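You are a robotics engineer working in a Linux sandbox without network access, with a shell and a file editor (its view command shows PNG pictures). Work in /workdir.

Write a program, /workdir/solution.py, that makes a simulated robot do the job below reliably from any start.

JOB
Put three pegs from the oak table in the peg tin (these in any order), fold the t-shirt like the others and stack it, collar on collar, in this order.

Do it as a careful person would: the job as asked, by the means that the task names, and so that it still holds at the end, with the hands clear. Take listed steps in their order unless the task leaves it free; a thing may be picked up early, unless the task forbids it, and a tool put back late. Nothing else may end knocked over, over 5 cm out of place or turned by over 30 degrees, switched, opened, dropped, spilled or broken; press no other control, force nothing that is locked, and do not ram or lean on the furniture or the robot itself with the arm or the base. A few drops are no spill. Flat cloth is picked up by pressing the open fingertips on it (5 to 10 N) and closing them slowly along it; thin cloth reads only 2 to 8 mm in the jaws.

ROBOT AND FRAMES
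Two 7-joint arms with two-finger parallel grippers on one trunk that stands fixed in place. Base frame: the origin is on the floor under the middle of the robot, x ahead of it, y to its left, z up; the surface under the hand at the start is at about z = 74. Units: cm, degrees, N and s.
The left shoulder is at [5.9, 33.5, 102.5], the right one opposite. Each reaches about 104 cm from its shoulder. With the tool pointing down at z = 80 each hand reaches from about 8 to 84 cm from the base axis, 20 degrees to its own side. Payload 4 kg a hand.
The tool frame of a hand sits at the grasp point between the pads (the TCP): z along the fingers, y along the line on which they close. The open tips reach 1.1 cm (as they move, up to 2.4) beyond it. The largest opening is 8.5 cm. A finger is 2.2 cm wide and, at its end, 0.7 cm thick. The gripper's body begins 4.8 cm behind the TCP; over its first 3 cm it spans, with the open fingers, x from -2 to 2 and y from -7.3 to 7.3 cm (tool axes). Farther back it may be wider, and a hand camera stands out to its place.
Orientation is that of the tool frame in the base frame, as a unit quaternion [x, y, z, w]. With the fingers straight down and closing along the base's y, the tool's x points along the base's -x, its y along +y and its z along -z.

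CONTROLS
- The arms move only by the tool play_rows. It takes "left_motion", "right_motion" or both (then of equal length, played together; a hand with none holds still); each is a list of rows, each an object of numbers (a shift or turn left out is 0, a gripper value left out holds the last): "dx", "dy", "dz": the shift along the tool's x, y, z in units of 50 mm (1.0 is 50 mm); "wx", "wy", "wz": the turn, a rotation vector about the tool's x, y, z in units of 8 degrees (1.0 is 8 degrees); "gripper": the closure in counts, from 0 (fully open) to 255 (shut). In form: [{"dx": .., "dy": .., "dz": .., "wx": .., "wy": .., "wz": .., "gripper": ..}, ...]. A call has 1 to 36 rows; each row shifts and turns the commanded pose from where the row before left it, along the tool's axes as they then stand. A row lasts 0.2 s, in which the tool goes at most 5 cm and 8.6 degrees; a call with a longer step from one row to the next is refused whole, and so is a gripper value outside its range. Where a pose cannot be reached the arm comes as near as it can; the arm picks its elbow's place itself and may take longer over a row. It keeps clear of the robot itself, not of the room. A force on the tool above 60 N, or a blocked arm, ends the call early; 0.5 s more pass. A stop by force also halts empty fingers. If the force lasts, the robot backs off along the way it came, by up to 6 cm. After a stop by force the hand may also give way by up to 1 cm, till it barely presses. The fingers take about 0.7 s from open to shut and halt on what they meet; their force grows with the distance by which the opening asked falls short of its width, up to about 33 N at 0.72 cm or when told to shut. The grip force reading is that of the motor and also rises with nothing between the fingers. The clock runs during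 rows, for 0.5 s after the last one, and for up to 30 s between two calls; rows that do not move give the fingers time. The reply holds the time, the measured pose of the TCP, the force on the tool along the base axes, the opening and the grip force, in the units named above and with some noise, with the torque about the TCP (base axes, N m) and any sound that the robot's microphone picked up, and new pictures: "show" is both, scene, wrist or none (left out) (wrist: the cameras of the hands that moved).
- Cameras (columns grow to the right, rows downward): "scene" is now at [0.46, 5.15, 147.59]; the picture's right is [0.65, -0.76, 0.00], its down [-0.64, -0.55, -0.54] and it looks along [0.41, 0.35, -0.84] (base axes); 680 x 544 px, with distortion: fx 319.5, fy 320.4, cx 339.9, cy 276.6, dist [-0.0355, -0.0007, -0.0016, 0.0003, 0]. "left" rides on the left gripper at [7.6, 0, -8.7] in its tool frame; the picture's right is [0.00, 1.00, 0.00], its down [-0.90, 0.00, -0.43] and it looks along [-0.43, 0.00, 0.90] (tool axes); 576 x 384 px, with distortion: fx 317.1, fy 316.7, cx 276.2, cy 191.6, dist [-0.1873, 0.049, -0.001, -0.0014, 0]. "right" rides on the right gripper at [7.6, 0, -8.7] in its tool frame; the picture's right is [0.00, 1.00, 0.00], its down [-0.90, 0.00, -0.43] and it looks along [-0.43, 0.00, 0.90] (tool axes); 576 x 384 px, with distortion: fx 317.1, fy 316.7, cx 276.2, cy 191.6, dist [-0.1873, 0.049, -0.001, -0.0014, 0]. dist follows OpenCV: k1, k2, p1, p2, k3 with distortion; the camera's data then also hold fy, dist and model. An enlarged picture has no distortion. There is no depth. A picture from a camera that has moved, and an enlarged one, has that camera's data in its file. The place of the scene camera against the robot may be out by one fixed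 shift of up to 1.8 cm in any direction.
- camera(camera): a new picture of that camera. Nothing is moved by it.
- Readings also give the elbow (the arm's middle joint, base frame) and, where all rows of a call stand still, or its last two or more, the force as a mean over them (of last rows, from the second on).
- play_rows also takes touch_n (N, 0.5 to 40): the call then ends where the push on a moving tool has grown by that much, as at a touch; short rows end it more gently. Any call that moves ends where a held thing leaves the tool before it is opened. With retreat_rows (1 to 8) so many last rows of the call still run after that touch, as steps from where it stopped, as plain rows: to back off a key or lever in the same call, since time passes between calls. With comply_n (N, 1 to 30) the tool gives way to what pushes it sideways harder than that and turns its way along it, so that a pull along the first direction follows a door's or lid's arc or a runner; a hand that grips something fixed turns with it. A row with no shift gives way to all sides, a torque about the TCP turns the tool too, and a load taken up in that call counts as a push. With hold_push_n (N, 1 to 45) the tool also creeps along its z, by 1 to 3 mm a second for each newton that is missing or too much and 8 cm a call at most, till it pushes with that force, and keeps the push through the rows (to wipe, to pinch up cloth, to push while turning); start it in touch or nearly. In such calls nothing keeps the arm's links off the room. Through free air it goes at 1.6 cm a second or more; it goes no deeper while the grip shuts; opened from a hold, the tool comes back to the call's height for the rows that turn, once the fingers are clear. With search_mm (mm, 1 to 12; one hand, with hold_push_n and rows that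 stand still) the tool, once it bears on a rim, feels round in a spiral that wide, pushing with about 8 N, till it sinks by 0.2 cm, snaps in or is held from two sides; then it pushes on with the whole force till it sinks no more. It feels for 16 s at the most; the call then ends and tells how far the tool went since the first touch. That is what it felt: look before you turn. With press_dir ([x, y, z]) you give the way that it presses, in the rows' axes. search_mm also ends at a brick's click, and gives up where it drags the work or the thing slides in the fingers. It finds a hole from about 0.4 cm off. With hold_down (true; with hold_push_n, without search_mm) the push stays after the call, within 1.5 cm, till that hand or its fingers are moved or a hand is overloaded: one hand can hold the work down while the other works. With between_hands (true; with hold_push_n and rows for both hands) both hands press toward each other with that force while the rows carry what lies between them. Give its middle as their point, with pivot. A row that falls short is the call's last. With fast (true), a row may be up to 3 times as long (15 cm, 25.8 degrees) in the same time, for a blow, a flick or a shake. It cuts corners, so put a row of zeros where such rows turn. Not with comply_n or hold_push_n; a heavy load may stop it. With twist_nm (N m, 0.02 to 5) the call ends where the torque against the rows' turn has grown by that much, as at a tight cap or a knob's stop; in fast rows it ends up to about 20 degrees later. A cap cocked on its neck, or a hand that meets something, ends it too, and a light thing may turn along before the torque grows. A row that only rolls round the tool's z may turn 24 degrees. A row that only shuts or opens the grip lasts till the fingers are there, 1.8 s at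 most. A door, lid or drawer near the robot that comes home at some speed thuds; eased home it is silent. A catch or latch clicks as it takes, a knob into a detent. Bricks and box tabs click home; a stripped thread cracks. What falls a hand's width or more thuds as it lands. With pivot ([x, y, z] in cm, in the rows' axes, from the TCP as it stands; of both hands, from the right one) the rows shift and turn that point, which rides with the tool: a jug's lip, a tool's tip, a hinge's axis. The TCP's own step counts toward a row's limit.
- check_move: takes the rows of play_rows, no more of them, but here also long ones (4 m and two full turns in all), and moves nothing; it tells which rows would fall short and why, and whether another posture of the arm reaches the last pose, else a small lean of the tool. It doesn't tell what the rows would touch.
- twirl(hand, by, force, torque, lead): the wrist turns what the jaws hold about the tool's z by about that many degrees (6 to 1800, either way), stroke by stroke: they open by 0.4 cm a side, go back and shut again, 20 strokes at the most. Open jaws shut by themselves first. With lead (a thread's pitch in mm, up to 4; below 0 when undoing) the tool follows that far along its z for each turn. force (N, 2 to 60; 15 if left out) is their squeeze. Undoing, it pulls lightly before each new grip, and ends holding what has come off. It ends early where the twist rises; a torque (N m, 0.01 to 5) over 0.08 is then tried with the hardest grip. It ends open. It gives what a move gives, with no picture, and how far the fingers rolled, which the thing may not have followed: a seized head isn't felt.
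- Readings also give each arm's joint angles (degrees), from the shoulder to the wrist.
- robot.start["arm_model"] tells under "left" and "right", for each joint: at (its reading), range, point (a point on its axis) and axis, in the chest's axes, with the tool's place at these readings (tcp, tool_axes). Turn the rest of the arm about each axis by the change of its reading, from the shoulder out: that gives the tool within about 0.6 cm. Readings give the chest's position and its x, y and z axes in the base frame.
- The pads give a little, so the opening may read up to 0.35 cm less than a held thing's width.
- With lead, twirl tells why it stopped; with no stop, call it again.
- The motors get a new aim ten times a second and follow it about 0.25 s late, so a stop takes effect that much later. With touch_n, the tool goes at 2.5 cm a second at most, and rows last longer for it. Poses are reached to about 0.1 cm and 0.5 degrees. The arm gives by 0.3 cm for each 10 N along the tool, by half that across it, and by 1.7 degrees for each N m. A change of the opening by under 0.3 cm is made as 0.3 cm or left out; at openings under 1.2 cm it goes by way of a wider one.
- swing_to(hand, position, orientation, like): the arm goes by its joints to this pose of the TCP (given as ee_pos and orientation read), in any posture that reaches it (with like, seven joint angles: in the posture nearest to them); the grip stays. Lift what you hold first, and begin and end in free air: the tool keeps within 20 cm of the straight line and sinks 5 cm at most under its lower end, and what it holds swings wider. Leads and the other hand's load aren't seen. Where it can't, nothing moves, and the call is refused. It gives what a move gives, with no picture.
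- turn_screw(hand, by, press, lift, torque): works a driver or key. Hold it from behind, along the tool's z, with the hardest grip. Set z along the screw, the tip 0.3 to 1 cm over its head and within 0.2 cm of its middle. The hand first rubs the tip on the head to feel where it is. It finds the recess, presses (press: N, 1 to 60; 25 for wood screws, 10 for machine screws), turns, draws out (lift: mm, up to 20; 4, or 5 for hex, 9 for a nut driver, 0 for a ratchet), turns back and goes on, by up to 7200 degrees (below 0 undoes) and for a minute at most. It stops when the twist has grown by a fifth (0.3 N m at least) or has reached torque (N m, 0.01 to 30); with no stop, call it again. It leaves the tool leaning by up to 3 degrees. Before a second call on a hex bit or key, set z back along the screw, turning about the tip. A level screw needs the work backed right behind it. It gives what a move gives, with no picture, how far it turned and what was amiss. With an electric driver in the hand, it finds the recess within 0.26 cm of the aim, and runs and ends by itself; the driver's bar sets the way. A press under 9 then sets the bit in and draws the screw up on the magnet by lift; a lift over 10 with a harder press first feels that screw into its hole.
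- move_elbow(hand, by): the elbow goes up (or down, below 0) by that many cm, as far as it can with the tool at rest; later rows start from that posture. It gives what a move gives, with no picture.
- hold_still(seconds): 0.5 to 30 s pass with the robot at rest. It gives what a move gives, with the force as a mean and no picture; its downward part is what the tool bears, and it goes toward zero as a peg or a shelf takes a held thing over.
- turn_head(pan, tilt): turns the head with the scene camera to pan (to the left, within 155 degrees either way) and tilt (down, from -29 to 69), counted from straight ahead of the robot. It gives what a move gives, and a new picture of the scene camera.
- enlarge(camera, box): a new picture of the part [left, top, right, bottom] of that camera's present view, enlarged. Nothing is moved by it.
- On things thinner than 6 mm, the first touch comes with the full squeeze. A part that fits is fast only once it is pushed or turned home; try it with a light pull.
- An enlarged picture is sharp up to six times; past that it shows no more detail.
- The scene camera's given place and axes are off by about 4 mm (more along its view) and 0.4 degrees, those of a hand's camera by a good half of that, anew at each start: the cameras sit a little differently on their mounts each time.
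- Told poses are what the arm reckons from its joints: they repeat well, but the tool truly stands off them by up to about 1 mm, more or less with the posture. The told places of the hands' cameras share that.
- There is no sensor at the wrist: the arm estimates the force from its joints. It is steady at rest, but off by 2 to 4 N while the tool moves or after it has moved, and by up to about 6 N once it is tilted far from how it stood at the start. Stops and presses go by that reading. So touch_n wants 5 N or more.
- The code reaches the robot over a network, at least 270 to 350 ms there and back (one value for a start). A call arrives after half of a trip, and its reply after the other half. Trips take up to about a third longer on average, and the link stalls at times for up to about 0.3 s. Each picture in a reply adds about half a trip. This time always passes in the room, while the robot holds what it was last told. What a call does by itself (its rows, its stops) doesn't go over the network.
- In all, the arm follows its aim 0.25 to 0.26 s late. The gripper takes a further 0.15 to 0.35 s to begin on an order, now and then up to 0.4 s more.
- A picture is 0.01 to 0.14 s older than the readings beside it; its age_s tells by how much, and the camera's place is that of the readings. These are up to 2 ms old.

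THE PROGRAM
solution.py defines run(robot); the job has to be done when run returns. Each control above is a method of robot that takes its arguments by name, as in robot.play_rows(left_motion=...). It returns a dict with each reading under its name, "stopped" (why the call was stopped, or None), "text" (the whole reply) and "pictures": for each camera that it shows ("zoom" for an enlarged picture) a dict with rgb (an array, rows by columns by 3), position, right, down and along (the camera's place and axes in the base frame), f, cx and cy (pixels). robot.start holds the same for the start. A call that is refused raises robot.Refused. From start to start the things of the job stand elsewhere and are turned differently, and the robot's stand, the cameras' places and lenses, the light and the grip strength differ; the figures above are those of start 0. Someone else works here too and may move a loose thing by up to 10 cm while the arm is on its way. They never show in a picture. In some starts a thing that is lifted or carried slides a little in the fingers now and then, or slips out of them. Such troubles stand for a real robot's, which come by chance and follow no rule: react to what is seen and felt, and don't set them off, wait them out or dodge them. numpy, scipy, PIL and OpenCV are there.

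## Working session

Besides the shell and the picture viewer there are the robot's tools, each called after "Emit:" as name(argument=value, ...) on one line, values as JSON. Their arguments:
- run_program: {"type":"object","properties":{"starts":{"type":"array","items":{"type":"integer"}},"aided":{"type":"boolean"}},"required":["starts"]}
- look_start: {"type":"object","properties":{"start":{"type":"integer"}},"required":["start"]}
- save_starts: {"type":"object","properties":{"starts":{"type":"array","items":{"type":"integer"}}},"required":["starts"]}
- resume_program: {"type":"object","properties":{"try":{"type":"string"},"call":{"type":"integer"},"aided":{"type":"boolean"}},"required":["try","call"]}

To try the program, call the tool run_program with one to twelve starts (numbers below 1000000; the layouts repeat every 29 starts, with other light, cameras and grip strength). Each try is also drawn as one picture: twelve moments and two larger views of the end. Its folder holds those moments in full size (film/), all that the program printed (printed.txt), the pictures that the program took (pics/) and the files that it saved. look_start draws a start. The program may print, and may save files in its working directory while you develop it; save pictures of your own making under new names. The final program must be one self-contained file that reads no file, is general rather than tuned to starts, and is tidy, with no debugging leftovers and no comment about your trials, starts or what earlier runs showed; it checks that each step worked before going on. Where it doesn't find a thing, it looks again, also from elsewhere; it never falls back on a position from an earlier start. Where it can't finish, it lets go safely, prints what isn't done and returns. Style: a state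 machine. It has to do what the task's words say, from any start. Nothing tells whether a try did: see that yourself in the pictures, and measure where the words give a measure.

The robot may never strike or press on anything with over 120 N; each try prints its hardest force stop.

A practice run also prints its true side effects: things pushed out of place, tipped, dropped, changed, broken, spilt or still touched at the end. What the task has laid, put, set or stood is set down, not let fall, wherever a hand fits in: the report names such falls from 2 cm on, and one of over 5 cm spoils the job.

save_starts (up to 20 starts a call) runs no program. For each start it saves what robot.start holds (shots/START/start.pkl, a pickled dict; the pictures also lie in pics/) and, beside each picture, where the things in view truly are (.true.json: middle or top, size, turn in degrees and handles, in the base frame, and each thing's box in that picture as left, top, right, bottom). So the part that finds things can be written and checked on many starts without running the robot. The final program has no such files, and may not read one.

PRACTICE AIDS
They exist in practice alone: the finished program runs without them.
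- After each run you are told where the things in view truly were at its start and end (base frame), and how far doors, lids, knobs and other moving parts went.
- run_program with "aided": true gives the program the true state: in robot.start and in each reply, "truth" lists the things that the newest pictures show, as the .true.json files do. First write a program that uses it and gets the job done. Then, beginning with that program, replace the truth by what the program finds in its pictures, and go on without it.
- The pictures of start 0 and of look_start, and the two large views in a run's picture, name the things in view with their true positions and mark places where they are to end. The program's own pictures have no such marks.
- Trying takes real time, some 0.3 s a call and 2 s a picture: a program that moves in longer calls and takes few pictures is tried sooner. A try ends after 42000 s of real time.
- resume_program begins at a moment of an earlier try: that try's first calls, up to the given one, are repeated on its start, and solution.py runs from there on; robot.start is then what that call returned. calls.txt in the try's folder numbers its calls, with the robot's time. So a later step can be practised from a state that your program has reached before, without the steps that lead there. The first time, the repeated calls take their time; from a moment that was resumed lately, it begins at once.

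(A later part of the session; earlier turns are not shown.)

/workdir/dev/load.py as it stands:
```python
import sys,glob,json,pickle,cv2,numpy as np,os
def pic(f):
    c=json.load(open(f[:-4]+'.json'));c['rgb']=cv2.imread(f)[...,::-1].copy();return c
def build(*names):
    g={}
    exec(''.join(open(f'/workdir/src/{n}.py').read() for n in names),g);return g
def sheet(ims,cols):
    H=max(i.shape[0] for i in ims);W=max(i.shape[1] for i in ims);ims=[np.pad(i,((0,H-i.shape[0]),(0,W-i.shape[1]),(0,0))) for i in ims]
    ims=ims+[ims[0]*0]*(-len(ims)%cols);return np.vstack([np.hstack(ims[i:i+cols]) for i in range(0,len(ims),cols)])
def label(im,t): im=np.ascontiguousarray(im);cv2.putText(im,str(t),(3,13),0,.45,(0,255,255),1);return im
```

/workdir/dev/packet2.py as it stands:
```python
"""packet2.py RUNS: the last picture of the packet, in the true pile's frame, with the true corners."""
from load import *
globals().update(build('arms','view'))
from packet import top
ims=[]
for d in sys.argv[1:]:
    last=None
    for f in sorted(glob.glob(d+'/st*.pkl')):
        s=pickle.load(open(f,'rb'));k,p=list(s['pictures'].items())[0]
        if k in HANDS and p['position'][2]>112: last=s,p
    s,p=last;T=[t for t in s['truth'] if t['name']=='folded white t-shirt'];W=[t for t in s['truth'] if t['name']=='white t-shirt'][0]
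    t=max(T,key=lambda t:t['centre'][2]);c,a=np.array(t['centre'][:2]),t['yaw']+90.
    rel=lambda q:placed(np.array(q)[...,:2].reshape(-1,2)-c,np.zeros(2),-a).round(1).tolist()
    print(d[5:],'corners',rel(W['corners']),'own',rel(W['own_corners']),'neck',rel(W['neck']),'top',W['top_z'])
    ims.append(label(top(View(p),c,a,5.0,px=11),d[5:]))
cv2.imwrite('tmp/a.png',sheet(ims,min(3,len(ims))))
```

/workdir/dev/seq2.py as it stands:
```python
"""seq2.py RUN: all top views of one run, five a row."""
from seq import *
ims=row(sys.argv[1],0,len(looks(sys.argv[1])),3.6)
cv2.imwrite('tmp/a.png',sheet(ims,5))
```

Emit:
run_program(starts=[117,126,139,122,120,130], aided=true)

```text
start 117: the program ran to its end; ended at 649 s after 227 calls; force stops 0; side effects: none; picture: runs/019_start117/film.png
truly, at the start (base frame, cm): peg middle [41.2, 20.7, 74.8], turned 158.0 degrees; dolly tin top [40.9, -53.2, 74.4], turned 109.0 degrees; peg middle [36.6, -6.3, 74.8], turned 41.0 degrees; peg middle [77.8, -23.9, 74.8], turned 144.0 degrees; white t-shirt middle [60.1, -0.7, 77.3], its own corners (two of the hem, then the upper outer ends) [[57.3, 0.7, 77.3], [59.2, -4.0, 74.1], [63.6, 4.8, 74.1], [62.5, -12.6, 74.1]], the middle of its top edge [64.8, -3.6, 74.1], 18% lying open; peg tin middle [40.9, -53.2, 76.2], turned 109.0 degrees; folded white t-shirt middle [64.4, -52.7, 77.1], turned -87.0 degrees; folded white t-shirt middle [65.4, -52.0, 75.0], turned -89.0 degrees
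truly, at the end (base frame, cm): peg middle [43.4, -53.1, 75.2], turned -70.0 degrees; dolly tin top [41.1, -53.1, 74.4], turned 109.0 degrees; peg middle [39.6, -54.7, 75.2], turned -70.0 degrees; peg middle [41.1, -52.7, 75.2], turned 110.0 degrees; white t-shirt middle [60.1, 13.8, 76.0], its own corners (two of the hem, then the upper outer ends) [[52.7, 8.7, 75.0], [54.7, 1.9, 74.2], [61.9, -3.5, 74.3], [60.9, 10.0, 77.0]], the middle of its top edge [55.9, 10.8, 74.7], 24% lying open; peg tin middle [41.1, -53.1, 76.2], turned 109.0 degrees
fold_second_side: the first side fold is not straight, or the rest is not flat
fold_onto_pile: a hand fell short
Not done: the t-shirt is not folded neatly on the pile.

start 126: the program ran to its end; ended at 462 s after 158 calls; force stops 0; side effects: none; picture: runs/019_start126/film.png
truly, at the start (base frame, cm): peg middle [65.7, 50.7, 74.8], turned -165.0 degrees; dolly tin top [50.7, -14.8, 74.4], turned -85.0 degrees; peg middle [67.7, 15.5, 74.8], turned -2.0 degrees; peg middle [45.3, 19.6, 74.8], turned 55.0 degrees; white t-shirt middle [60.5, 28.8, 77.3], its own corners (two of the hem, then the upper outer ends) [[57.5, 29.8, 77.3], [60.1, 25.4, 74.1], [63.0, 34.9, 74.1], [65.0, 17.5, 74.1]], the middle of its top edge [65.6, 26.7, 74.1], 18% lying open; peg tin middle [50.7, -14.8, 76.2], turned -85.0 degrees
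truly, at the end (base frame, cm): peg middle [52.5, -14.6, 75.2], turned 95.0 degrees; dolly tin top [50.5, -14.8, 74.4], turned -85.0 degrees; peg middle [48.6, -15.8, 75.2], turned -85.0 degrees; peg middle [50.6, -14.5, 75.2], turned 94.0 degrees; white t-shirt middle [75.2, -15.5, 79.5], its own corners (two of the hem, then the upper outer ends) [[84.8, -4.8, 78.3], [86.0, -18.1, 78.9], [83.7, -16.1, 79.5], [78.5, -14.5, 79.1]], the middle of its top edge [84.8, -8.7, 79.2], 28% lying open
move_peg: the jaws missed the peg
The shirt stands out past the pile by 1.8 cm.
Not done: the t-shirt is not folded neatly on the pile.

start 139: the program ran to its end; ended at 660 s after 226 calls; force stops 0; side effects: none; picture: runs/019_start139/film.png
truly, at the start (base frame, cm): peg middle [63.9, 59.3, 74.8], turned -116.0 degrees; dolly tin top [55.9, 16.2, 74.4], turned 101.0 degrees; peg middle [75.0, 11.8, 74.8], turned -28.0 degrees; peg middle [46.9, 35.3, 74.8], turned -153.0 degrees; white t-shirt middle [66.0, 36.3, 77.3], its own corners (two of the hem, then the upper outer ends) [[63.3, 38.0, 77.3], [64.9, 33.1, 74.1], [69.9, 41.6, 74.1], [67.6, 24.3, 74.1]], the middle of its top edge [70.5, 33.1, 74.1], 19% lying open
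truly, at the end (base frame, cm): peg middle [57.9, 17.7, 75.2], turned -75.0 degrees; dolly tin top [55.4, 18.0, 74.4], turned 105.0 degrees; peg middle [53.0, 17.7, 75.2], turned 106.0 degrees; peg middle [55.3, 18.2, 75.2], turned 105.0 degrees; white t-shirt middle [74.5, 33.5, 74.7], its own corners (two of the hem, then the upper outer ends) [[67.5, 6.4, 74.9], [96.8, 17.5, 74.2], [94.7, 53.8, 75.1], [45.0, 37.9, 74.6]], the middle of its top edge [72.7, 40.0, 74.2], 75% lying open
move_peg: the jaws missed the peg
unfold: stopped in row 3 (left hand): the held thing left the tool; the commanded pose is now the measured one
fold_second_side: a hand fell short
Not done: the t-shirt is not folded neatly on the pile.

start 122: the program ran to its end; ended at 619 s after 216 calls; force stops 0; side effects: none; picture: runs/019_start122/film.png
truly, at the start (base frame, cm): peg middle [67.9, 11.5, 74.8], turned 82.0 degrees; dolly tin top [40.1, 14.0, 74.4], turned 94.0 degrees; peg middle [51.2, 44.5, 74.8], turned 175.0 degrees; peg middle [79.2, 25.7, 74.8], turned -20.0 degrees; white t-shirt middle [60.5, 28.8, 77.3], its own corners (two of the hem, then the upper outer ends) [[57.5, 29.8, 77.3], [60.1, 25.4, 74.1], [63.0, 34.9, 74.1], [65.0, 17.5, 74.1]], the middle of its top edge [65.6, 26.7, 74.1], 18% lying open
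truly, at the end (base frame, cm): peg middle [42.7, 13.4, 75.2], turned -88.0 degrees; dolly tin top [39.8, 14.0, 74.4], turned 93.0 degrees; peg middle [37.0, 14.2, 75.2], turned -88.0 degrees; peg middle [39.8, 14.1, 75.2], turned 93.0 degrees; white t-shirt middle [49.5, 57.0, 72.3], its own corners (two of the hem, then the upper outer ends) [[31.1, 42.6, 66.5], [55.3, 29.8, 74.9], [78.6, 59.5, 74.9], [31.9, 68.9, 60.5]], the middle of its top edge [57.9, 67.7, 62.8], 70% lying open
unfold: a pinch took too little cloth
fold_onto_pile: the strip is 17.8 to 20.0 cm wide
fold_second_side: the first side fold is not straight, or the rest is not flat
Not done: the t-shirt is not folded neatly on the pile.

start 120: the program ran to its end; ended at 487 s after 166 calls; force stops 0; side effects: none; picture: runs/019_start120/film.png
truly, at the start (base frame, cm): peg middle [37.7, 22.6, 74.8], turned 121.0 degrees; dolly tin top [36.0, -22.2, 74.4], turned -76.0 degrees; peg middle [39.4, -2.0, 74.8], turned 39.0 degrees; peg middle [67.8, 42.1, 74.8], turned 13.0 degrees; white t-shirt middle [61.0, 14.6, 77.3], its own corners (two of the hem, then the upper outer ends) [[58.3, 16.2, 77.3], [59.9, 11.3, 74.1], [64.8, 19.9, 74.1], [62.9, 2.6, 74.1]], the middle of its top edge [65.6, 11.5, 74.1], 18% lying open; peg tin middle [36.0, -22.2, 76.2], turned -76.0 degrees; folded white t-shirt middle [64.6, -24.5, 77.1], turned -76.0 degrees; folded white t-shirt middle [65.7, -23.2, 75.0], turned -79.0 degrees
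truly, at the end (base frame, cm): peg middle [38.7, -21.5, 75.2], turned 104.0 degrees; dolly tin top [36.2, -22.1, 74.4], turned -76.0 degrees; peg middle [34.3, -22.8, 75.2], turned -75.0 degrees; peg middle [36.3, -21.8, 75.2], turned 103.0 degrees; white t-shirt middle [64.7, -24.4, 79.5], its own corners (two of the hem, then the upper outer ends) [[74.4, -17.5, 79.3], [77.4, -27.6, 78.8], [68.6, -22.4, 79.0], [70.7, -23.9, 79.0]], the middle of its top edge [76.8, -21.6, 78.9], 28% lying open
move_peg: a finger came down on something
move_peg: stopped in row 11 (left hand): the held thing left the tool; the commanded pose is now the measured one

start 130: the program ran to its end; ended at 379 s after 128 calls; force stops 0; side effects: none; picture: runs/019_start130/film.png
truly, at the start (base frame, cm): peg middle [33.5, -3.2, 74.8], turned 160.0 degrees; dolly tin top [36.0, -39.2, 74.4], turned -110.0 degrees; peg middle [35.9, 20.6, 74.8], turned 122.0 degrees; peg middle [51.7, 31.8, 74.8], turned -62.0 degrees; white t-shirt middle [54.9, 11.5, 77.3], its own corners (two of the hem, then the upper outer ends) [[52.0, 12.7, 77.3], [54.2, 8.1, 74.1], [58.0, 17.2, 74.1], [58.2, -0.2, 74.1]], the middle of its top edge [59.8, 8.9, 74.1], 18% lying open; folded white t-shirt middle [59.2, -23.0, 77.1], turned -76.0 degrees; folded white t-shirt middle [60.2, -21.7, 75.0], turned -78.0 degrees; peg tin middle [36.0, -39.2, 76.2], turned -110.0 degrees
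truly, at the end (base frame, cm): peg middle [39.2, -40.2, 75.2], turned -114.0 degrees; dolly tin top [36.3, -39.3, 74.4], turned -110.0 degrees; peg middle [33.8, -38.4, 75.2], turned -106.0 degrees; peg middle [36.7, -39.2, 75.2], turned -111.0 degrees; white t-shirt middle [59.3, -23.0, 79.6], its own corners (two of the hem, then the upper outer ends) [[68.5, -13.3, 78.9], [70.8, -26.6, 78.4], [64.0, -20.8, 78.9], [62.8, -20.3, 81.7]], the middle of its top edge [70.2, -19.3, 78.6], 27% lying open
```

```bash
cd /workdir; export OMP_NUM_THREADS=1 OPENBLAS_NUM_THREADS=1; for r in 117 126 122 120 130; do echo; echo "### $r"; grep -E "widths|!!|== fold|== lay_by|overhangs|== pinch|== lay \(|== recover|== take" runs/019_start$r/log.txt | cut -c1-170 | grep -v "!! \(lay\|pinch\|hang\)"; done; python dev/packet2.py runs/019_start{126,120,130}
```

```text
### 117
== lay_by_end
== pinch ('l', [56.0, -6.2], -47.9, 0.0, 0.0)
== lay ('cost', 0.2, 'end', [[65.0, 26.0], -27.9, 1.0], 'back', -117.9)
== lay_by_pair
== pinch ('l/r', [57.1, 14.2], 41.5, 35.7, 0.0)
== lay ('cost', 0.6, 'end', [[66.5, -3.0], 91.5, 1.0], 'back', 181.5)
== lay_by_edge
== pinch ('r/l', [55.2, -4.0], -54.3, 48.0, 0.1)
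== lay ('cost', 4.4, 'end', [[64.0, -3.0], -89.3, 1.0], 'back', -179.3)
== lay_by_edge
== pinch ('l/r', [47.8, 16.0], 15.5, 33.7, 0.0)
== lay ('cost', 0.9, 'end', [[66.5, -2.0], 60.5, 1.0], 'back', 150.5)
== lay_by_edge
== pinch ('l/r', [32.2, 10.9], 86.7, 34.3, 0.4)
== lay ('cost', 1.4, 'end', [[66.5, -7.0], 61.7, 1.0], 'back', 151.7)
== fold_first_side
== pinch ('l/r', [59.3, -3.1], 74.6, 42.0, 0.1)
== lay ('cost', 2.2, 'end', [[57.5, -4.5], 9.6, 1.0], 'back', 99.6)
== fold_second_side
   widths [26.2, 25.9, 25.8, 25.8, 25.8, 25.7, 26.0, 26.2, 26.4, 27.3, 32.4, 34.1, 35.6, 34.3, 30.8] crooked 0.3 1.7
!! fold_second_side: the first side fold is not straight, or the rest is not flat
== recover
== lay_by_edge
== pinch ('l/r', [49.1, 21.9], 23.8, 35.3, 0.0)
== lay ('cost', 0.9, 'end', [[68.0, -3.0], 58.8, 1.0], 'back', 148.8)
== lay_by_edge
== pinch ('l/r', [32.2, 10.2], 87.3, 32.0, 0.4)
== lay ('cost', 1.4, 'end', [[66.5, -2.0], 62.3, 1.0], 'back', 152.3)
== lay_by_pair
== pinch ('r/l', [52.1, 17.8], -7.0, 49.1, 0.7)
== lay ('cost', 1.4, 'end', [[66.5, -3.0], -87.0, 1.0], 'back', -177.0)
== lay_by_edge
== pinch ('l/r', [49.6, 16.5], 19.6, 34.2, 0.0)
== lay ('cost', 0.9, 'end', [[66.5, -7.0], 59.6, 1.0], 'back', 149.6)
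== lay_by_edge
== pinch ('l/r', [31.5, 2.6], 92.7, 31.8, 0.6)
== lay ('cost', 1.5, 'end', [[66.5, -2.0], 62.7, 1.0], 'back', 152.7)
== fold_first_side
== pinch ('l/r', [60.2, 1.8], 80.0, 42.2, 0.2)
== lay ('cost', 2.9, 'end', [[60.0, -4.5], 30.0, 1.0], 'back', 120.0)
== fold_second_side
   widths [30.1, 30.5, 30.5, 29.9, 29.7, 28.9, 28.7, 27.9, 27.4, 28.0, 32.1, 33.9, 35.6, 36.6, 34.4] crooked 0.3 1.8
== pinch ('l/r', [52.5, 10.5], 30.0, 42.8, 0.0)
== lay ('cost', 0.1, 'end', [[52.2, 10.9], 30.0, 1], 'back', -60.0)
== fold_onto_pile
   widths [19.1, 19.5, 19.6, 19.7, 19.7, 19.4, 19.4, 19.3, 19.4, 19.9, 20.1, 20.0, 20.3, 20.1, 20.2] crooked 0.2 0.2
== pinch ('l/r', [56.5, 3.7], 119.7, 11.3, 2.5)
== lay ('cost', 11.0, 'end', [[55.7, -53.5], 93.9, 5.5], 'back', 3.9)
!! fold_onto_pile: a hand fell short
== recover
== lay ('cost', 4.8, 'end', [[65.0, 25.0], -28.5, 1.0], 'back', -118.5)

### 126
!! move_peg: the jaws missed the peg
== recover
== lay_by_end
== pinch ('l', [64.8, 19.8], 16.5, 0.0, 0.0)
== lay ('cost', 0.1, 'end', [[41.5, 8.5], -13.5, 1.0], 'back', 76.5)
== lay_by_pair
== pinch ('r/l', [44.1, 30.2], -96.6, 49.8, 0.1)
== lay ('cost', 1.2, 'end', [[38.5, 23.0], -91.6, 1.0], 'back', -1.6)
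== lay_by_pair
== pinch ('r/l', [48.6, 11.8], -129.7, 36.5, 0.0)
== lay ('cost', 1.3, 'end', [[38.5, 22.0], -89.7, 1.0], 'back', 0.3)
== lay_by_pair
== pinch ('r/l', [60.4, 44.6], 159.5, 26.2, 2.8)
== lay ('cost', 4.8, 'end', [[72.0, 23.0], 254.5, 1.0], 'back', 164.5)
== lay_by_edge
== pinch ('r/l', [44.9, 35.8], -119.6, 29.9, 0.0)
== lay ('cost', 2.3, 'end', [[77.5, 24.5], -79.6, 1.0], 'back', -169.6)
== fold_first_side
== pinch ('r/l', [54.8, 14.9], -83.4, 39.0, 0.1)
== lay ('cost', 4.8, 'end', [[40.0, 23.5], -83.4, 1.0], 'back', 6.6)
== fold_second_side
   widths [26.8, 27.0, 27.2, 27.4, 27.8, 28.0, 28.0, 28.4, 28.4, 33.1, 35.2, 37.0, 37.6, 34.7, 31.4] crooked 0.2 2.2
== pinch ('r/l', [58.1, 26.1], -82.3, 42.4, 0.2)
== lay ('cost', 0.6, 'end', [[58.6, 26.2], -82.3, 1], 'back', -172.3)
== fold_onto_pile
   widths [19.8, 19.6, 19.7, 19.7, 19.8, 19.5, 19.7, 19.8, 19.8, 19.9, 19.8, 20.3, 20.5, 20.6, 20.8] crooked 0.3 0.1
== pinch ('l/r', [49.1, 23.6], 7.6, 11.3, 2.4)
== lay ('cost', 11.1, 'end', [[66.6, -18.3], 108.0, 5.5], 'back', 18.0)
   overhangs -> [[0.7, 1.8], [-0.6, 1.6]] 0.0s

### 122
== lay_by_end
== pinch ('l', [64.8, 19.8], 16.2, 0.0, 0.0)
== lay ('cost', 0.2, 'end', [[56.0, 11.0], -3.8, 1.0], 'back', 86.2)
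== lay_by_pair
== pinch ('r/l', [54.0, 34.8], -85.0, 50.2, 0.1)
== lay ('cost', 2.6, 'end', [[46.5, 26.0], -85.0, 1.0], 'back', 5.0)
== lay_by_pair
== pinch ('r/l', [58.8, 21.5], -118.9, 48.5, 0.1)
== lay ('cost', 2.5, 'end', [[49.5, 24.5], -93.9, 1.0], 'back', -3.9)
== fold_first_side
== lay_by_edge
== pinch ('l/r', [64.9, 4.8], -172.1, 32.6, 1.5)
!! unfold: a pinch took too little cloth
== recover
== fold_first_side
== lay_by_edge
== pinch ('l/r', [64.8, 5.2], -172.8, 31.8, 1.5)
== lay ('cost', 4.7, 'end', [[40.0, 44.5], -277.8, 1.0], 'back', -367.8)
== fold_first_side
== lay_by_edge
== pinch ('l/r', [75.6, 36.5], 63.8, 35.7, 0.8)
== lay ('cost', 2.6, 'end', [[80.0, 22.0], 78.8, 1.0], 'back', 168.8)
== fold_first_side
== lay_by_edge
== pinch ('l/r', [41.8, 20.2], 114.0, 34.5, 0.3)
== lay ('cost', 1.9, 'end', [[42.5, 46.0], 74.0, 1.0], 'back', -16.0)
== fold_first_side
== pinch ('l/r', [66.6, 33.0], 54.2, 38.9, 0.2)
== lay ('cost', 10.4, 'end', [[72.0, 7.0], 9.2, 1.0], 'back', 99.2)
== fold_second_side
   widths [26.7, 26.4, 25.8, 25.7, 25.5, 25.7, 25.7, 26.0, 26.0, 26.2, 31.1, 33.0, 34.6, 36.0, 32.1] crooked 0.7 1.5
== pinch ('l/r', [69.7, 23.6], 8.6, 42.4, 1.2)
== lay ('cost', 2.8, 'end', [[69.6, 24.1], 8.6, 1], 'back', -81.4)
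== fold_onto_pile
   widths [20.0, 19.4, 19.3, 19.1, 18.8, 18.6, 18.1, 18.0, 17.8, 17.8, 17.8, 18.0, 18.0, 18.0, 18.3] crooked 0.2 0.5
!! fold_onto_pile: the strip is 17.8 to 20.0 cm wide
== recover
== fold_first_side
== lay_by_edge
== pinch ('l/r', [71.2, 8.0], 11.9, 38.8, 1.0)
== lay ('cost', 3.0, 'end', [[80.0, 24.5], 81.9, 1.0], 'back', 171.9)
== fold_first_side
== pinch ('l/r', [64.2, 29.4], 79.2, 42.1, 0.1)
== lay ('cost', 8.3, 'end', [[63.0, 40.5], -15.8, 1.0], 'back', -105.8)
== fold_second_side
   widths [24.6, 23.8, 23.4, 23.7, 27.4, 27.6, 27.7, 27.7, 27.8, 28.1, 33.5, 34.9, 35.8, 34.9, 30.9] crooked 0.1 2.0
!! fold_second_side: the first side fold is not straight, or the rest is not flat
== recover
== lay_by_pair
== pinch ('l/r', [55.6, 26.5], 121.5, 50.3, 0.6)
== lay ('cost', 3.1, 'end', [[48.0, 26.0], 91.5, 1.0], 'back', 1.5)
== fold_first_side
== lay_by_edge
== pinch ('l/r', [65.0, 21.8], 47.2, 46.3, 0.2)
== lay ('cost', 6.5, 'end', [[80.0, 23.5], 97.2, 1.0], 'back', 187.2)
== fold_first_side
== lay_by_edge
== pinch ('l/r', [60.8, 40.6], 20.7, 34.7, 0.5)
== lay ('cost', 2.2, 'end', [[44.0, 46.0], 70.7, 1.0], 'back', -19.3)

### 120
!! move_peg: a finger came down on something
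== recover
!! move_peg: stopped in row 11 (left hand): the held thing left the tool; the commanded pose is now the measured one
== recover
== lay_by_end
== pinch ('l', [63.2, 4.8], 4.5, 0.0, 0.0)
== lay ('cost', 0.1, 'end', [[38.5, 3.5], -10.5, 1.0], 'back', 79.5)
== lay_by_pair
== pinch ('r/l', [39.4, 26.0], -91.7, 47.0, 0.1)
== lay ('cost', 1.0, 'end', [[40.0, 18.0], -106.7, 1.0], 'back', -16.7)
== lay_by_edge
== pinch ('l/r', [50.6, 11.5], 43.9, 46.9, 0.0)
== lay ('cost', 4.8, 'end', [[52.0, 26.0], 33.9, 1.0], 'back', -56.1)
== fold_first_side
== lay_by_edge
== pinch ('l/r', [41.6, 2.4], 131.0, 30.1, 0.1)
== lay ('cost', 1.4, 'end', [[34.5, 14.0], 96.0, 1.0], 'back', 6.0)
== fold_first_side
== lay_by_edge
== pinch ('l/r', [72.4, 13.5], 72.2, 35.2, 0.4)
== lay ('cost', 1.0, 'end', [[66.5, 15.0], 62.2, 1.0], 'back', 152.2)
== fold_first_side
== pinch ('l/r', [57.2, 20.8], 78.4, 42.6, 0.1)
== lay ('cost', 2.0, 'end', [[57.0, 2.0], 13.4, 1.0], 'back', 103.4)
== fold_second_side
   widths [28.1, 27.4, 26.6, 26.7, 26.7, 26.9, 27.1, 27.4, 27.4, 27.6, 32.4, 34.3, 35.8, 35.1, 32.7] crooked 0.4 1.9
== pinch ('l/r', [53.5, 19.0], 12.9, 43.9, 0.1)
== lay ('cost', 0.8, 'end', [[53.4, 19.4], 12.9, 1], 'back', -77.1)
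== fold_onto_pile
   widths [19.3, 19.3, 19.6, 19.8, 19.9, 20.3, 20.4, 20.3, 20.4, 20.3, 20.3, 20.3, 20.3, 20.1, 20.0] crooked 0.4 0.2
== pinch ('l/r', [55.7, 11.3], 102.8, 11.3, 2.4)
== lay ('cost', 3.7, 'end', [[56.0, -26.5], 103.1, 5.5], 'back', 13.1)
   overhangs -> [[1.5, 1.0], [-0.6, 0.4]] 0.0s

### 130
== lay_by_end
== pinch ('l', [58.5, 2.0], 11.8, 0.0, 0.0)
== lay ('cost', 0.1, 'end', [[55.0, 42.0], -23.2, 1.0], 'back', -113.2)
== lay_by_pair
== pinch ('l/r', [50.8, 20.9], 78.1, 50.2, 0.1)
== lay ('cost', 0.8, 'end', [[48.0, 27.5], 33.1, 1.0], 'back', -56.9)
== lay_by_pair
== pinch ('l/r', [60.0, 24.1], 64.4, 37.5, 0.1)
== lay ('cost', 0.8, 'end', [[39.0, 19.5], 59.4, 1.0], 'back', -30.6)
== fold_first_side
== pinch ('l/r', [45.1, 15.8], 49.7, 41.7, 0.0)
== lay ('cost', 1.6, 'end', [[48.0, 19.5], 19.7, 1.0], 'back', -70.3)
== fold_second_side
   widths [27.0, 26.7, 26.7, 26.4, 26.1, 25.7, 25.5, 25.6, 25.3, 25.3, 30.7, 32.6, 34.3, 34.1, 30.6] crooked 0.4 1.8
== pinch ('l/r', [54.2, 3.3], 20.1, 44.3, 0.1)
== lay ('cost', 0.6, 'end', [[54.3, 2.8], 20.1, 1], 'back', 110.1)
== fold_onto_pile
   widths [19.3, 19.4, 19.2, 19.2, 19.2, 19.4, 19.6, 19.4, 19.2, 19.1, 18.8, 19.0, 19.1, 19.2, 19.2] crooked 0.4 0.2
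== pinch ('l/r', [52.2, 10.3], 110.4, 11.3, 2.4)
== lay ('cost', 3.7, 'end', [[50.5, -25.3], 103.5, 5.5], 'back', 13.5)
   overhangs -> [[1.2, 1.0], [-0.5, 0.3]] 0.0s
019_start126 corners [[-10.7, 9.5], [-10.4, -9.7], [10.5, -12.3], [12.0, 10.7]] own [[12.6, 7.1], [9.7, -5.9], [8.1, -3.3], [3.6, -0.1]] neck [[11.4, 3.4]] top 81.7
019_start120 corners [[-10.8, 9.6], [-11.0, -9.8], [11.1, -10.2], [11.2, 10.3]] own [[11.2, 4.4], [11.7, -6.1], [4.4, 1.1], [6.1, -0.9]] neck [[12.5, -0.1]] top 81.7
019_start130 corners [[-10.0, 8.6], [-11.2, -9.4], [9.5, -10.9], [11.6, 9.3]] own [[11.4, 7.2], [10.4, -6.3], [5.2, 1.0], [4.1, 1.7]] neck [[11.6, 0.9]] top 82.4
```

View /workdir/tmp/a.png

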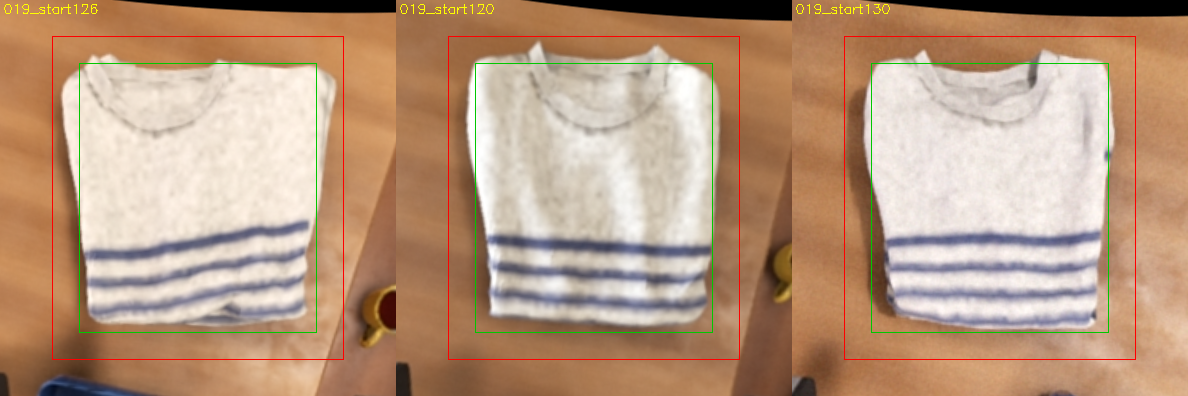

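```bash
cd /workdir; export OMP_NUM_THREADS=1 OPENBLAS_NUM_THREADS=1; python dev/seq2.py runs/019_start117; cp tmp/a.png tmp/b.png; python dev/seq2.py runs/019_start122; cp tmp/a.png tmp/c.png; grep -A14 "== lay ('cost', 11.0" runs/019_start117/log.txt | cut -c1-700; grep -E "fold_line|match|== lay_by|== fold" runs/019_start117/log.txt | cut -c1-120
```

```text
== lay ('cost', 11.0, 'end', [[55.7, -53.5], 93.9, 5.5], 'back', 3.9)
#218 play_rows22 [] t=621.6 real=2512 l:[75.0, -46.6, 100.5] ln87 j3=-46 F[-1.4, -1.5, -3.3] o0.69 r:[75.4, -57.9, 100.9] ln46 j3=-25 F[-0.6, -0.1, -1.0] o0.63 
#219 enlarge
   TRUE [[76.7, -48.1, 80.9], [74.2, -60.3, 80.2], [75.6, -54.3, 85.9], [76.6, -54.0, 85.9]] [79.1, -51.3, 80.9] 0.11 103.0
#220 play_rows16 [] t=624.1 real=2539 l:[74.7, -46.6, 99.2] ln88 j3=-36 F[-1.1, -1.6, -1.4] o0.69 r:[75.5, -57.8, 99.1] ln46 j3=-27 F[-0.2, -0.8, -0.7] o0.63 
     ['left hand out of reach, approached as far as the arm can: row 1 (row 1: joint 5 at its end (1 is at the shoulder); short by 0.6 cm and 1.0 degrees)']
!! lay: a hand fell short
!! fold_onto_pile: a hand fell short
== recover
#221 play_rows1 [] t=625.5 real=2553 r:[75.5, -57.8, 99.1] ln46 j3=-27 F[-0.3, -1.0, -0.6] o3.03 
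#222 play_rows11 ['fast'] t=628.6 real=2579 r:[20.0, -76.5, 103.9] ln16 j3=3 F[0.6, 0.1, 0.1] o3.03 
== hang_and_lay ('cost', 4.8, 'end', [[65.0, 25.0], -28.5, 1.0], 'back', -118.5)
#223 play_rows12 ['fast'] t=633.3 real=2626 l:[39.1, -22.2, 127.0] ln46 j3=-63 F[-1.6, -0.4, -2.7] o0.63 
== lay ('cost', 4.8, 'end', [[65.0, 25.0], -28.5, 1.0], 'back', -118.5)
#224 play_rows22 [] t=639.9 real=2680 l:[64.8, 26.7, 83.5] ln24 j3=-64 F[-1.3, 0.4, -0.3] o3.03 
   match[] -> [None, '.'] 0.3s
== lay_by_end
   match[] -> [None, '.'] 0.3s
== lay_by_pair
   match[] -> [[[85.0, 17.0], 216.0], '.'] 0.4s
== lay_by_edge
   match[] -> [[[30.3, -4.1], 3.0], '.'] 0.6s
== lay_by_edge
   match[] -> [[[44.0, -14.5], 69.0], '.'] 0.5s
== lay_by_edge
   match[] -> [[[44.5, -22.9], 75.0], '.'] 0.6s
== fold_first_side
   fold_line[1] -> [[47.9, 23.2], [35.8, -20.4]] 0.0s
   fold_line[-1] -> [[65.5, 19.3], [53.2, -25.2]] 0.0s
== fold_second_side
   match[] -> [[[33.4, -1.0], 9.0], '.'] 0.5s
   match[] -> [[[33.7, -0.8], 9.0], '.'] 0.6s
== lay_by_edge
   match[] -> [[[44.9, -16.1], 72.0], '.'] 0.6s
== lay_by_edge
   match[] -> [[[45.4, -17.8], 75.0], '.'] 0.6s
== lay_by_pair
   match[] -> [[[32.2, -4.2], 3.0], '.'] 0.6s
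== lay_by_edge
   match[] -> [[[45.5, -23.0], 75.0], '.'] 0.6s
== lay_by_edge
   match[] -> [[[47.3, -19.8], 81.0], '.'] 0.5s
== fold_first_side
   fold_line[1] -> None 0.0s
   fold_line[-1] -> [[64.2, 24.8], [56.2, -20.9]] 0.0s
== fold_second_side
   match[] -> [[[35.1, -6.9], 27.0], '.'] 0.5s
   fold_line[1] -> [[72.4, 21.9], [31.6, 1.4]] 0.0s
== fold_onto_pile
   match[] -> [[[80.3, 7.9], 207.0], '.'] 0.4s
```

View /workdir/tmp/b.png

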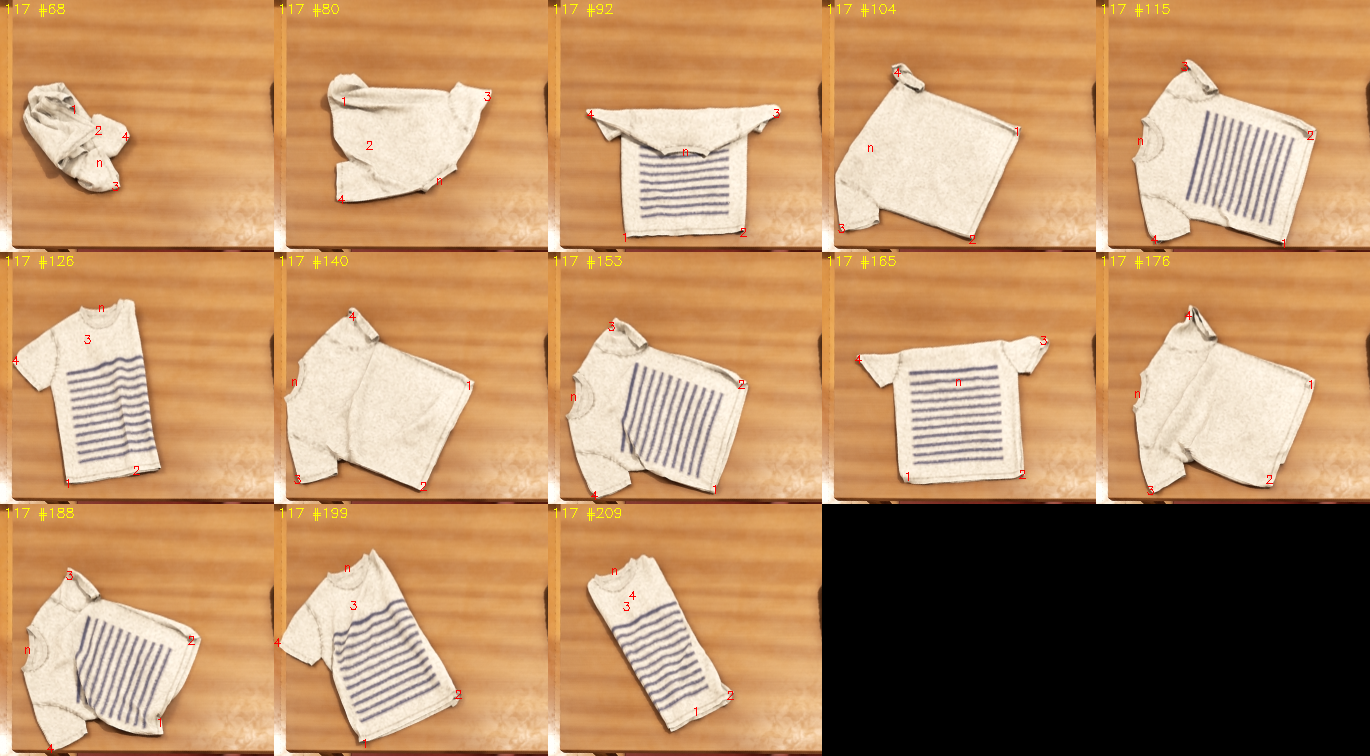

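View /workdir/tmp/c.png

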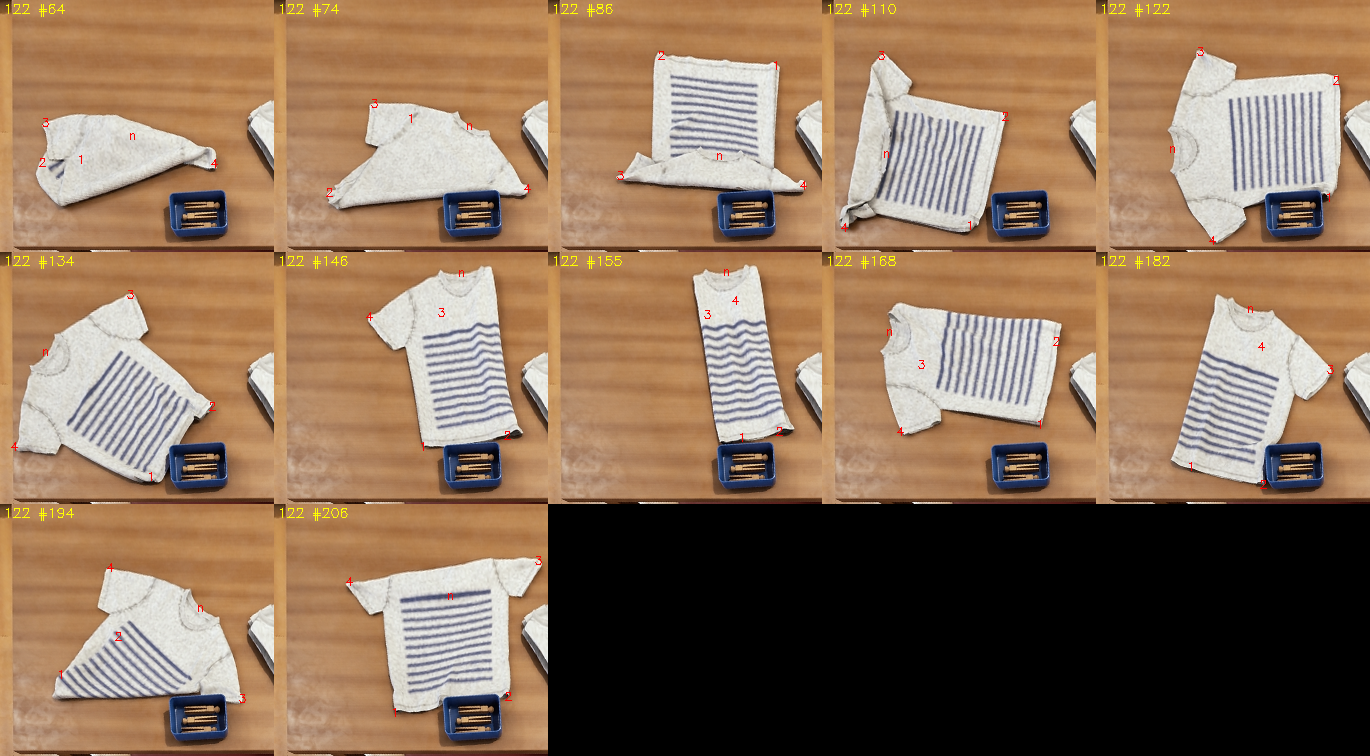

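```bash
cd /workdir; export OMP_NUM_THREADS=1 OPENBLAS_NUM_THREADS=1; tail -16 runs/019_start122/log.txt | cut -c1-260; echo; grep -E "widths|!!|== fold|== lay_by|overhangs|== pinch|== lay \(|== recover|== take|out of reach" runs/019_start139/log.txt | cut -c1-220 | grep -v "!! \(lay\|pinch\|hang\)"; python dev/seq2.py runs/019_start139
```

```text
   fold_line[-1] -> None 0.0s
== lay_by_edge
== pinch ('l/r', [60.8, 40.6], 20.7, 34.7, 0.5)
#207 play_rows22 ['fast'] t=593.0 real=2599 l:[76.8, 46.6, 88.7] ln24 j3=-13 F[1.1, 0.2, 0.3] o4.0 r:[44.0, 34.3, 88.4] ln31 j3=-13 F[-2.0, 1.2, -0.6] o3.97 
#208 play_rows4 [] t=595.4 real=2606 l:[76.5, 46.7, 75.7] ln17 j3=-8 F[1.0, -0.1, 0.2] o4.0 r:[43.6, 34.2, 75.9] ln24 j3=-5 F[-0.7, -1.4, 0.5] o3.97 
#209 play_rows3 [] t=597.5 real=2619 l:[77.0, 46.7, 74.5] ln17 j3=-8 F[1.3, 0.7, 3.7] o4.0 r:[44.4, 34.4, 74.5] ln24 j3=-5 F[-1.3, -2.6, 3.7] o4.0 
#210 play_rows1 [] t=598.5 real=2626 l:[77.0, 46.7, 74.5] ln17 j3=-8 F[0.9, 0.8, 4.3] o4.0 r:[44.4, 34.4, 74.5] ln24 j3=-5 F[-1.4, -2.8, 4.1] o4.0 
#211 play_rows9 [] t=601.6 real=2656 l:[77.2, 46.6, 74.6] ln17 j3=-8 F[0.6, -1.1, 5.0] o0.35 r:[44.6, 34.5, 74.6] ln24 j3=-5 F[-1.6, -2.3, 4.4] o0.35 
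== hang_and_lay ('cost', 2.2, 'end', [[44.0, 46.0], 70.7, 1.0], 'back', -19.3)
#212 play_rows12 ['fast'] t=605.2 real=2689 l:[98.3, 45.4, 123.8] ln74 j3=8 F[1.4, -0.3, -0.2] o0.35 r:[86.7, 12.7, 123.9] ln75 j3=-29 F[-1.9, -2.6, -1.4] o0.35 
#213 play_rows2 ['touch_n'] t=606.6 real=2702 l:[98.6, 46.6, 124.3] ln82 j3=0 F[0.9, -1.3, -0.3] o0.35 r:[86.2, 11.5, 124.4] ln75 j3=-28 F[-2.2, -2.6, -2.6] o0.35 
== lay ('cost', 2.2, 'end', [[44.0, 46.0], 70.7, 1.0], 'back', -19.3)
#214 play_rows22 [] t=612.0 real=2746 l:[48.7, 64.1, 83.6] ln24 j3=-23 F[0.3, 0.2, -0.5] o3.04 r:[37.1, 27.8, 83.3] ln16 j3=-22 F[-0.8, -2.6, 0.6] o3.04 
   tin [[40.0, 13.9], 96.3] pile [[61.6, -13.3], 33.0]
#215 play_rows2 ['fast'] t=614.1 real=2757 l:[48.7, 64.2, 88.9] ln16 j3=-4 F[0.7, -1.7, 0.6] o3.04 r:[36.9, 27.9, 89.1] ln24 j3=-38 F[-0.2, 0.5, 0.7] o3.04 
#216 play_rows21 ['fast'] t=619.2 real=2784 l:[20.1, 76.5, 104.1] ln16 j3=5 F[0.6, -0.5, 0.2] o3.04 r:[20.1, -76.7, 104.0] ln16 j3=16 F[1.3, -1.9, 1.0] o3.04 

!! move_peg: the jaws missed the peg
== recover
== lay_by_end
== pinch ('l', [59.0, 32.8], -64.8, 0.0, 0.1)
!! unfold: stopped in row 3 (left hand): the held thing left the tool; the commanded pose is now the measured one
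== recover
== lay_by_end
== pinch ('l', [68.0, 26.2], 6.2, 0.0, 0.0)
== lay ('cost', 0.6, 'end', [[41.0, 24.5], -33.8, 1.0], 'back', 56.2)
== lay_by_pair
== pinch ('r/l', [53.6, 46.0], -122.6, 52.7, 0.1)
== lay ('cost', 13.2, 'end', [[88.0, 43.5], -92.6, 1.0], 'back', -182.6)
== lay_by_edge
== lay_by_pair
== lay_by_end
== pinch ('l', [89.5, 70.0], 160.1, 0.0, 1.4)
== lay ('cost', 2.1, 'end', [[42.5, 26.0], 140.1, 1.0], 'back', 50.1)
== lay_by_pair
== pinch ('r/l', [56.8, 45.8], -133.7, 51.0, 0.2)
== lay ('cost', 12.7, 'end', [[84.0, 43.5], -98.7, 1.0], 'back', -188.7)
== fold_first_side
== lay_by_edge
== pinch ('l/r', [67.4, 49.6], 64.4, 31.9, 1.0)
== lay ('cost', 6.0, 'end', [[57.0, 59.5], 24.4, 1.0], 'back', -65.6)
== fold_first_side
== lay_by_edge
== pinch ('l/r', [45.5, 39.4], 108.3, 25.5, 0.3)
== lay ('cost', 8.3, 'end', [[52.0, 47.5], 63.3, 1.0], 'back', -26.7)
== fold_first_side
== lay_by_edge
== pinch ('l/r', [52.4, 46.2], 67.9, 28.6, 0.2)
== lay ('cost', 9.2, 'end', [[51.0, 49.0], 62.9, 1.0], 'back', -27.1)
== fold_first_side
== lay_by_edge
== pinch ('l/r', [59.6, 26.4], -30.4, 35.1, 1.7)
== lay ('cost', 6.4, 'end', [[80.0, 35.0], 49.6, 1.0], 'back', 139.6)
== fold_first_side
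== pinch ('l/r', [60.3, 48.2], 54.3, 41.9, 0.2)
== lay ('cost', 12.2, 'end', [[65.0, 46.0], -15.7, 1.0], 'back', -105.7)
== fold_second_side
   widths [26.2, 26.5, 26.6, 26.7, 26.6, 25.5, 24.6, 23.4, 22.4, 24.6, 29.6, 34.0, 34.9, 33.3, 31.2] crooked 0.4 3.0
== pinch ('r/l', [61.5, 29.4], -15.2, 43.0, 3.1)
== lay ('cost', 10.9, 'end', [[61.3, 28.9], -15.2, 1], 'back', 74.8)
     ['right hand out of reach, approached as far as the arm can: row 10 (row 10: joint 4 at its end (1 is at the shoulder); short by 1.1 cm and 4.0 degrees)']
!! fold_second_side: a hand fell short
== recover
== lay ('cost', 1.0, 'end', [[69.0, 16.5], -5.1, 1.0], 'back', 84.9)
== lay_by_pair
== pinch ('r/l', [73.2, 40.0], -99.0, 48.6, 0.7)
== lay ('cost', 12.6, 'end', [[85.0, 43.5], -94.0, 1.0], 'back', -184.0)
== lay_by_edge
== pinch ('l/r', [70.8, 23.9], 149.6, 33.1, 2.1)
== lay ('cost', 8.4, 'end', [[93.0, 25.0], 84.6, 1.0], 'back', 174.6)
== fold_first_side
== lay_by_edge
== pinch ('r/l', [74.0, 35.6], -162.2, 48.3, 1.7)
== lay ('cost', 10.3, 'end', [[69.5, 44.5], -162.2, 1.0], 'back', -72.2)
```

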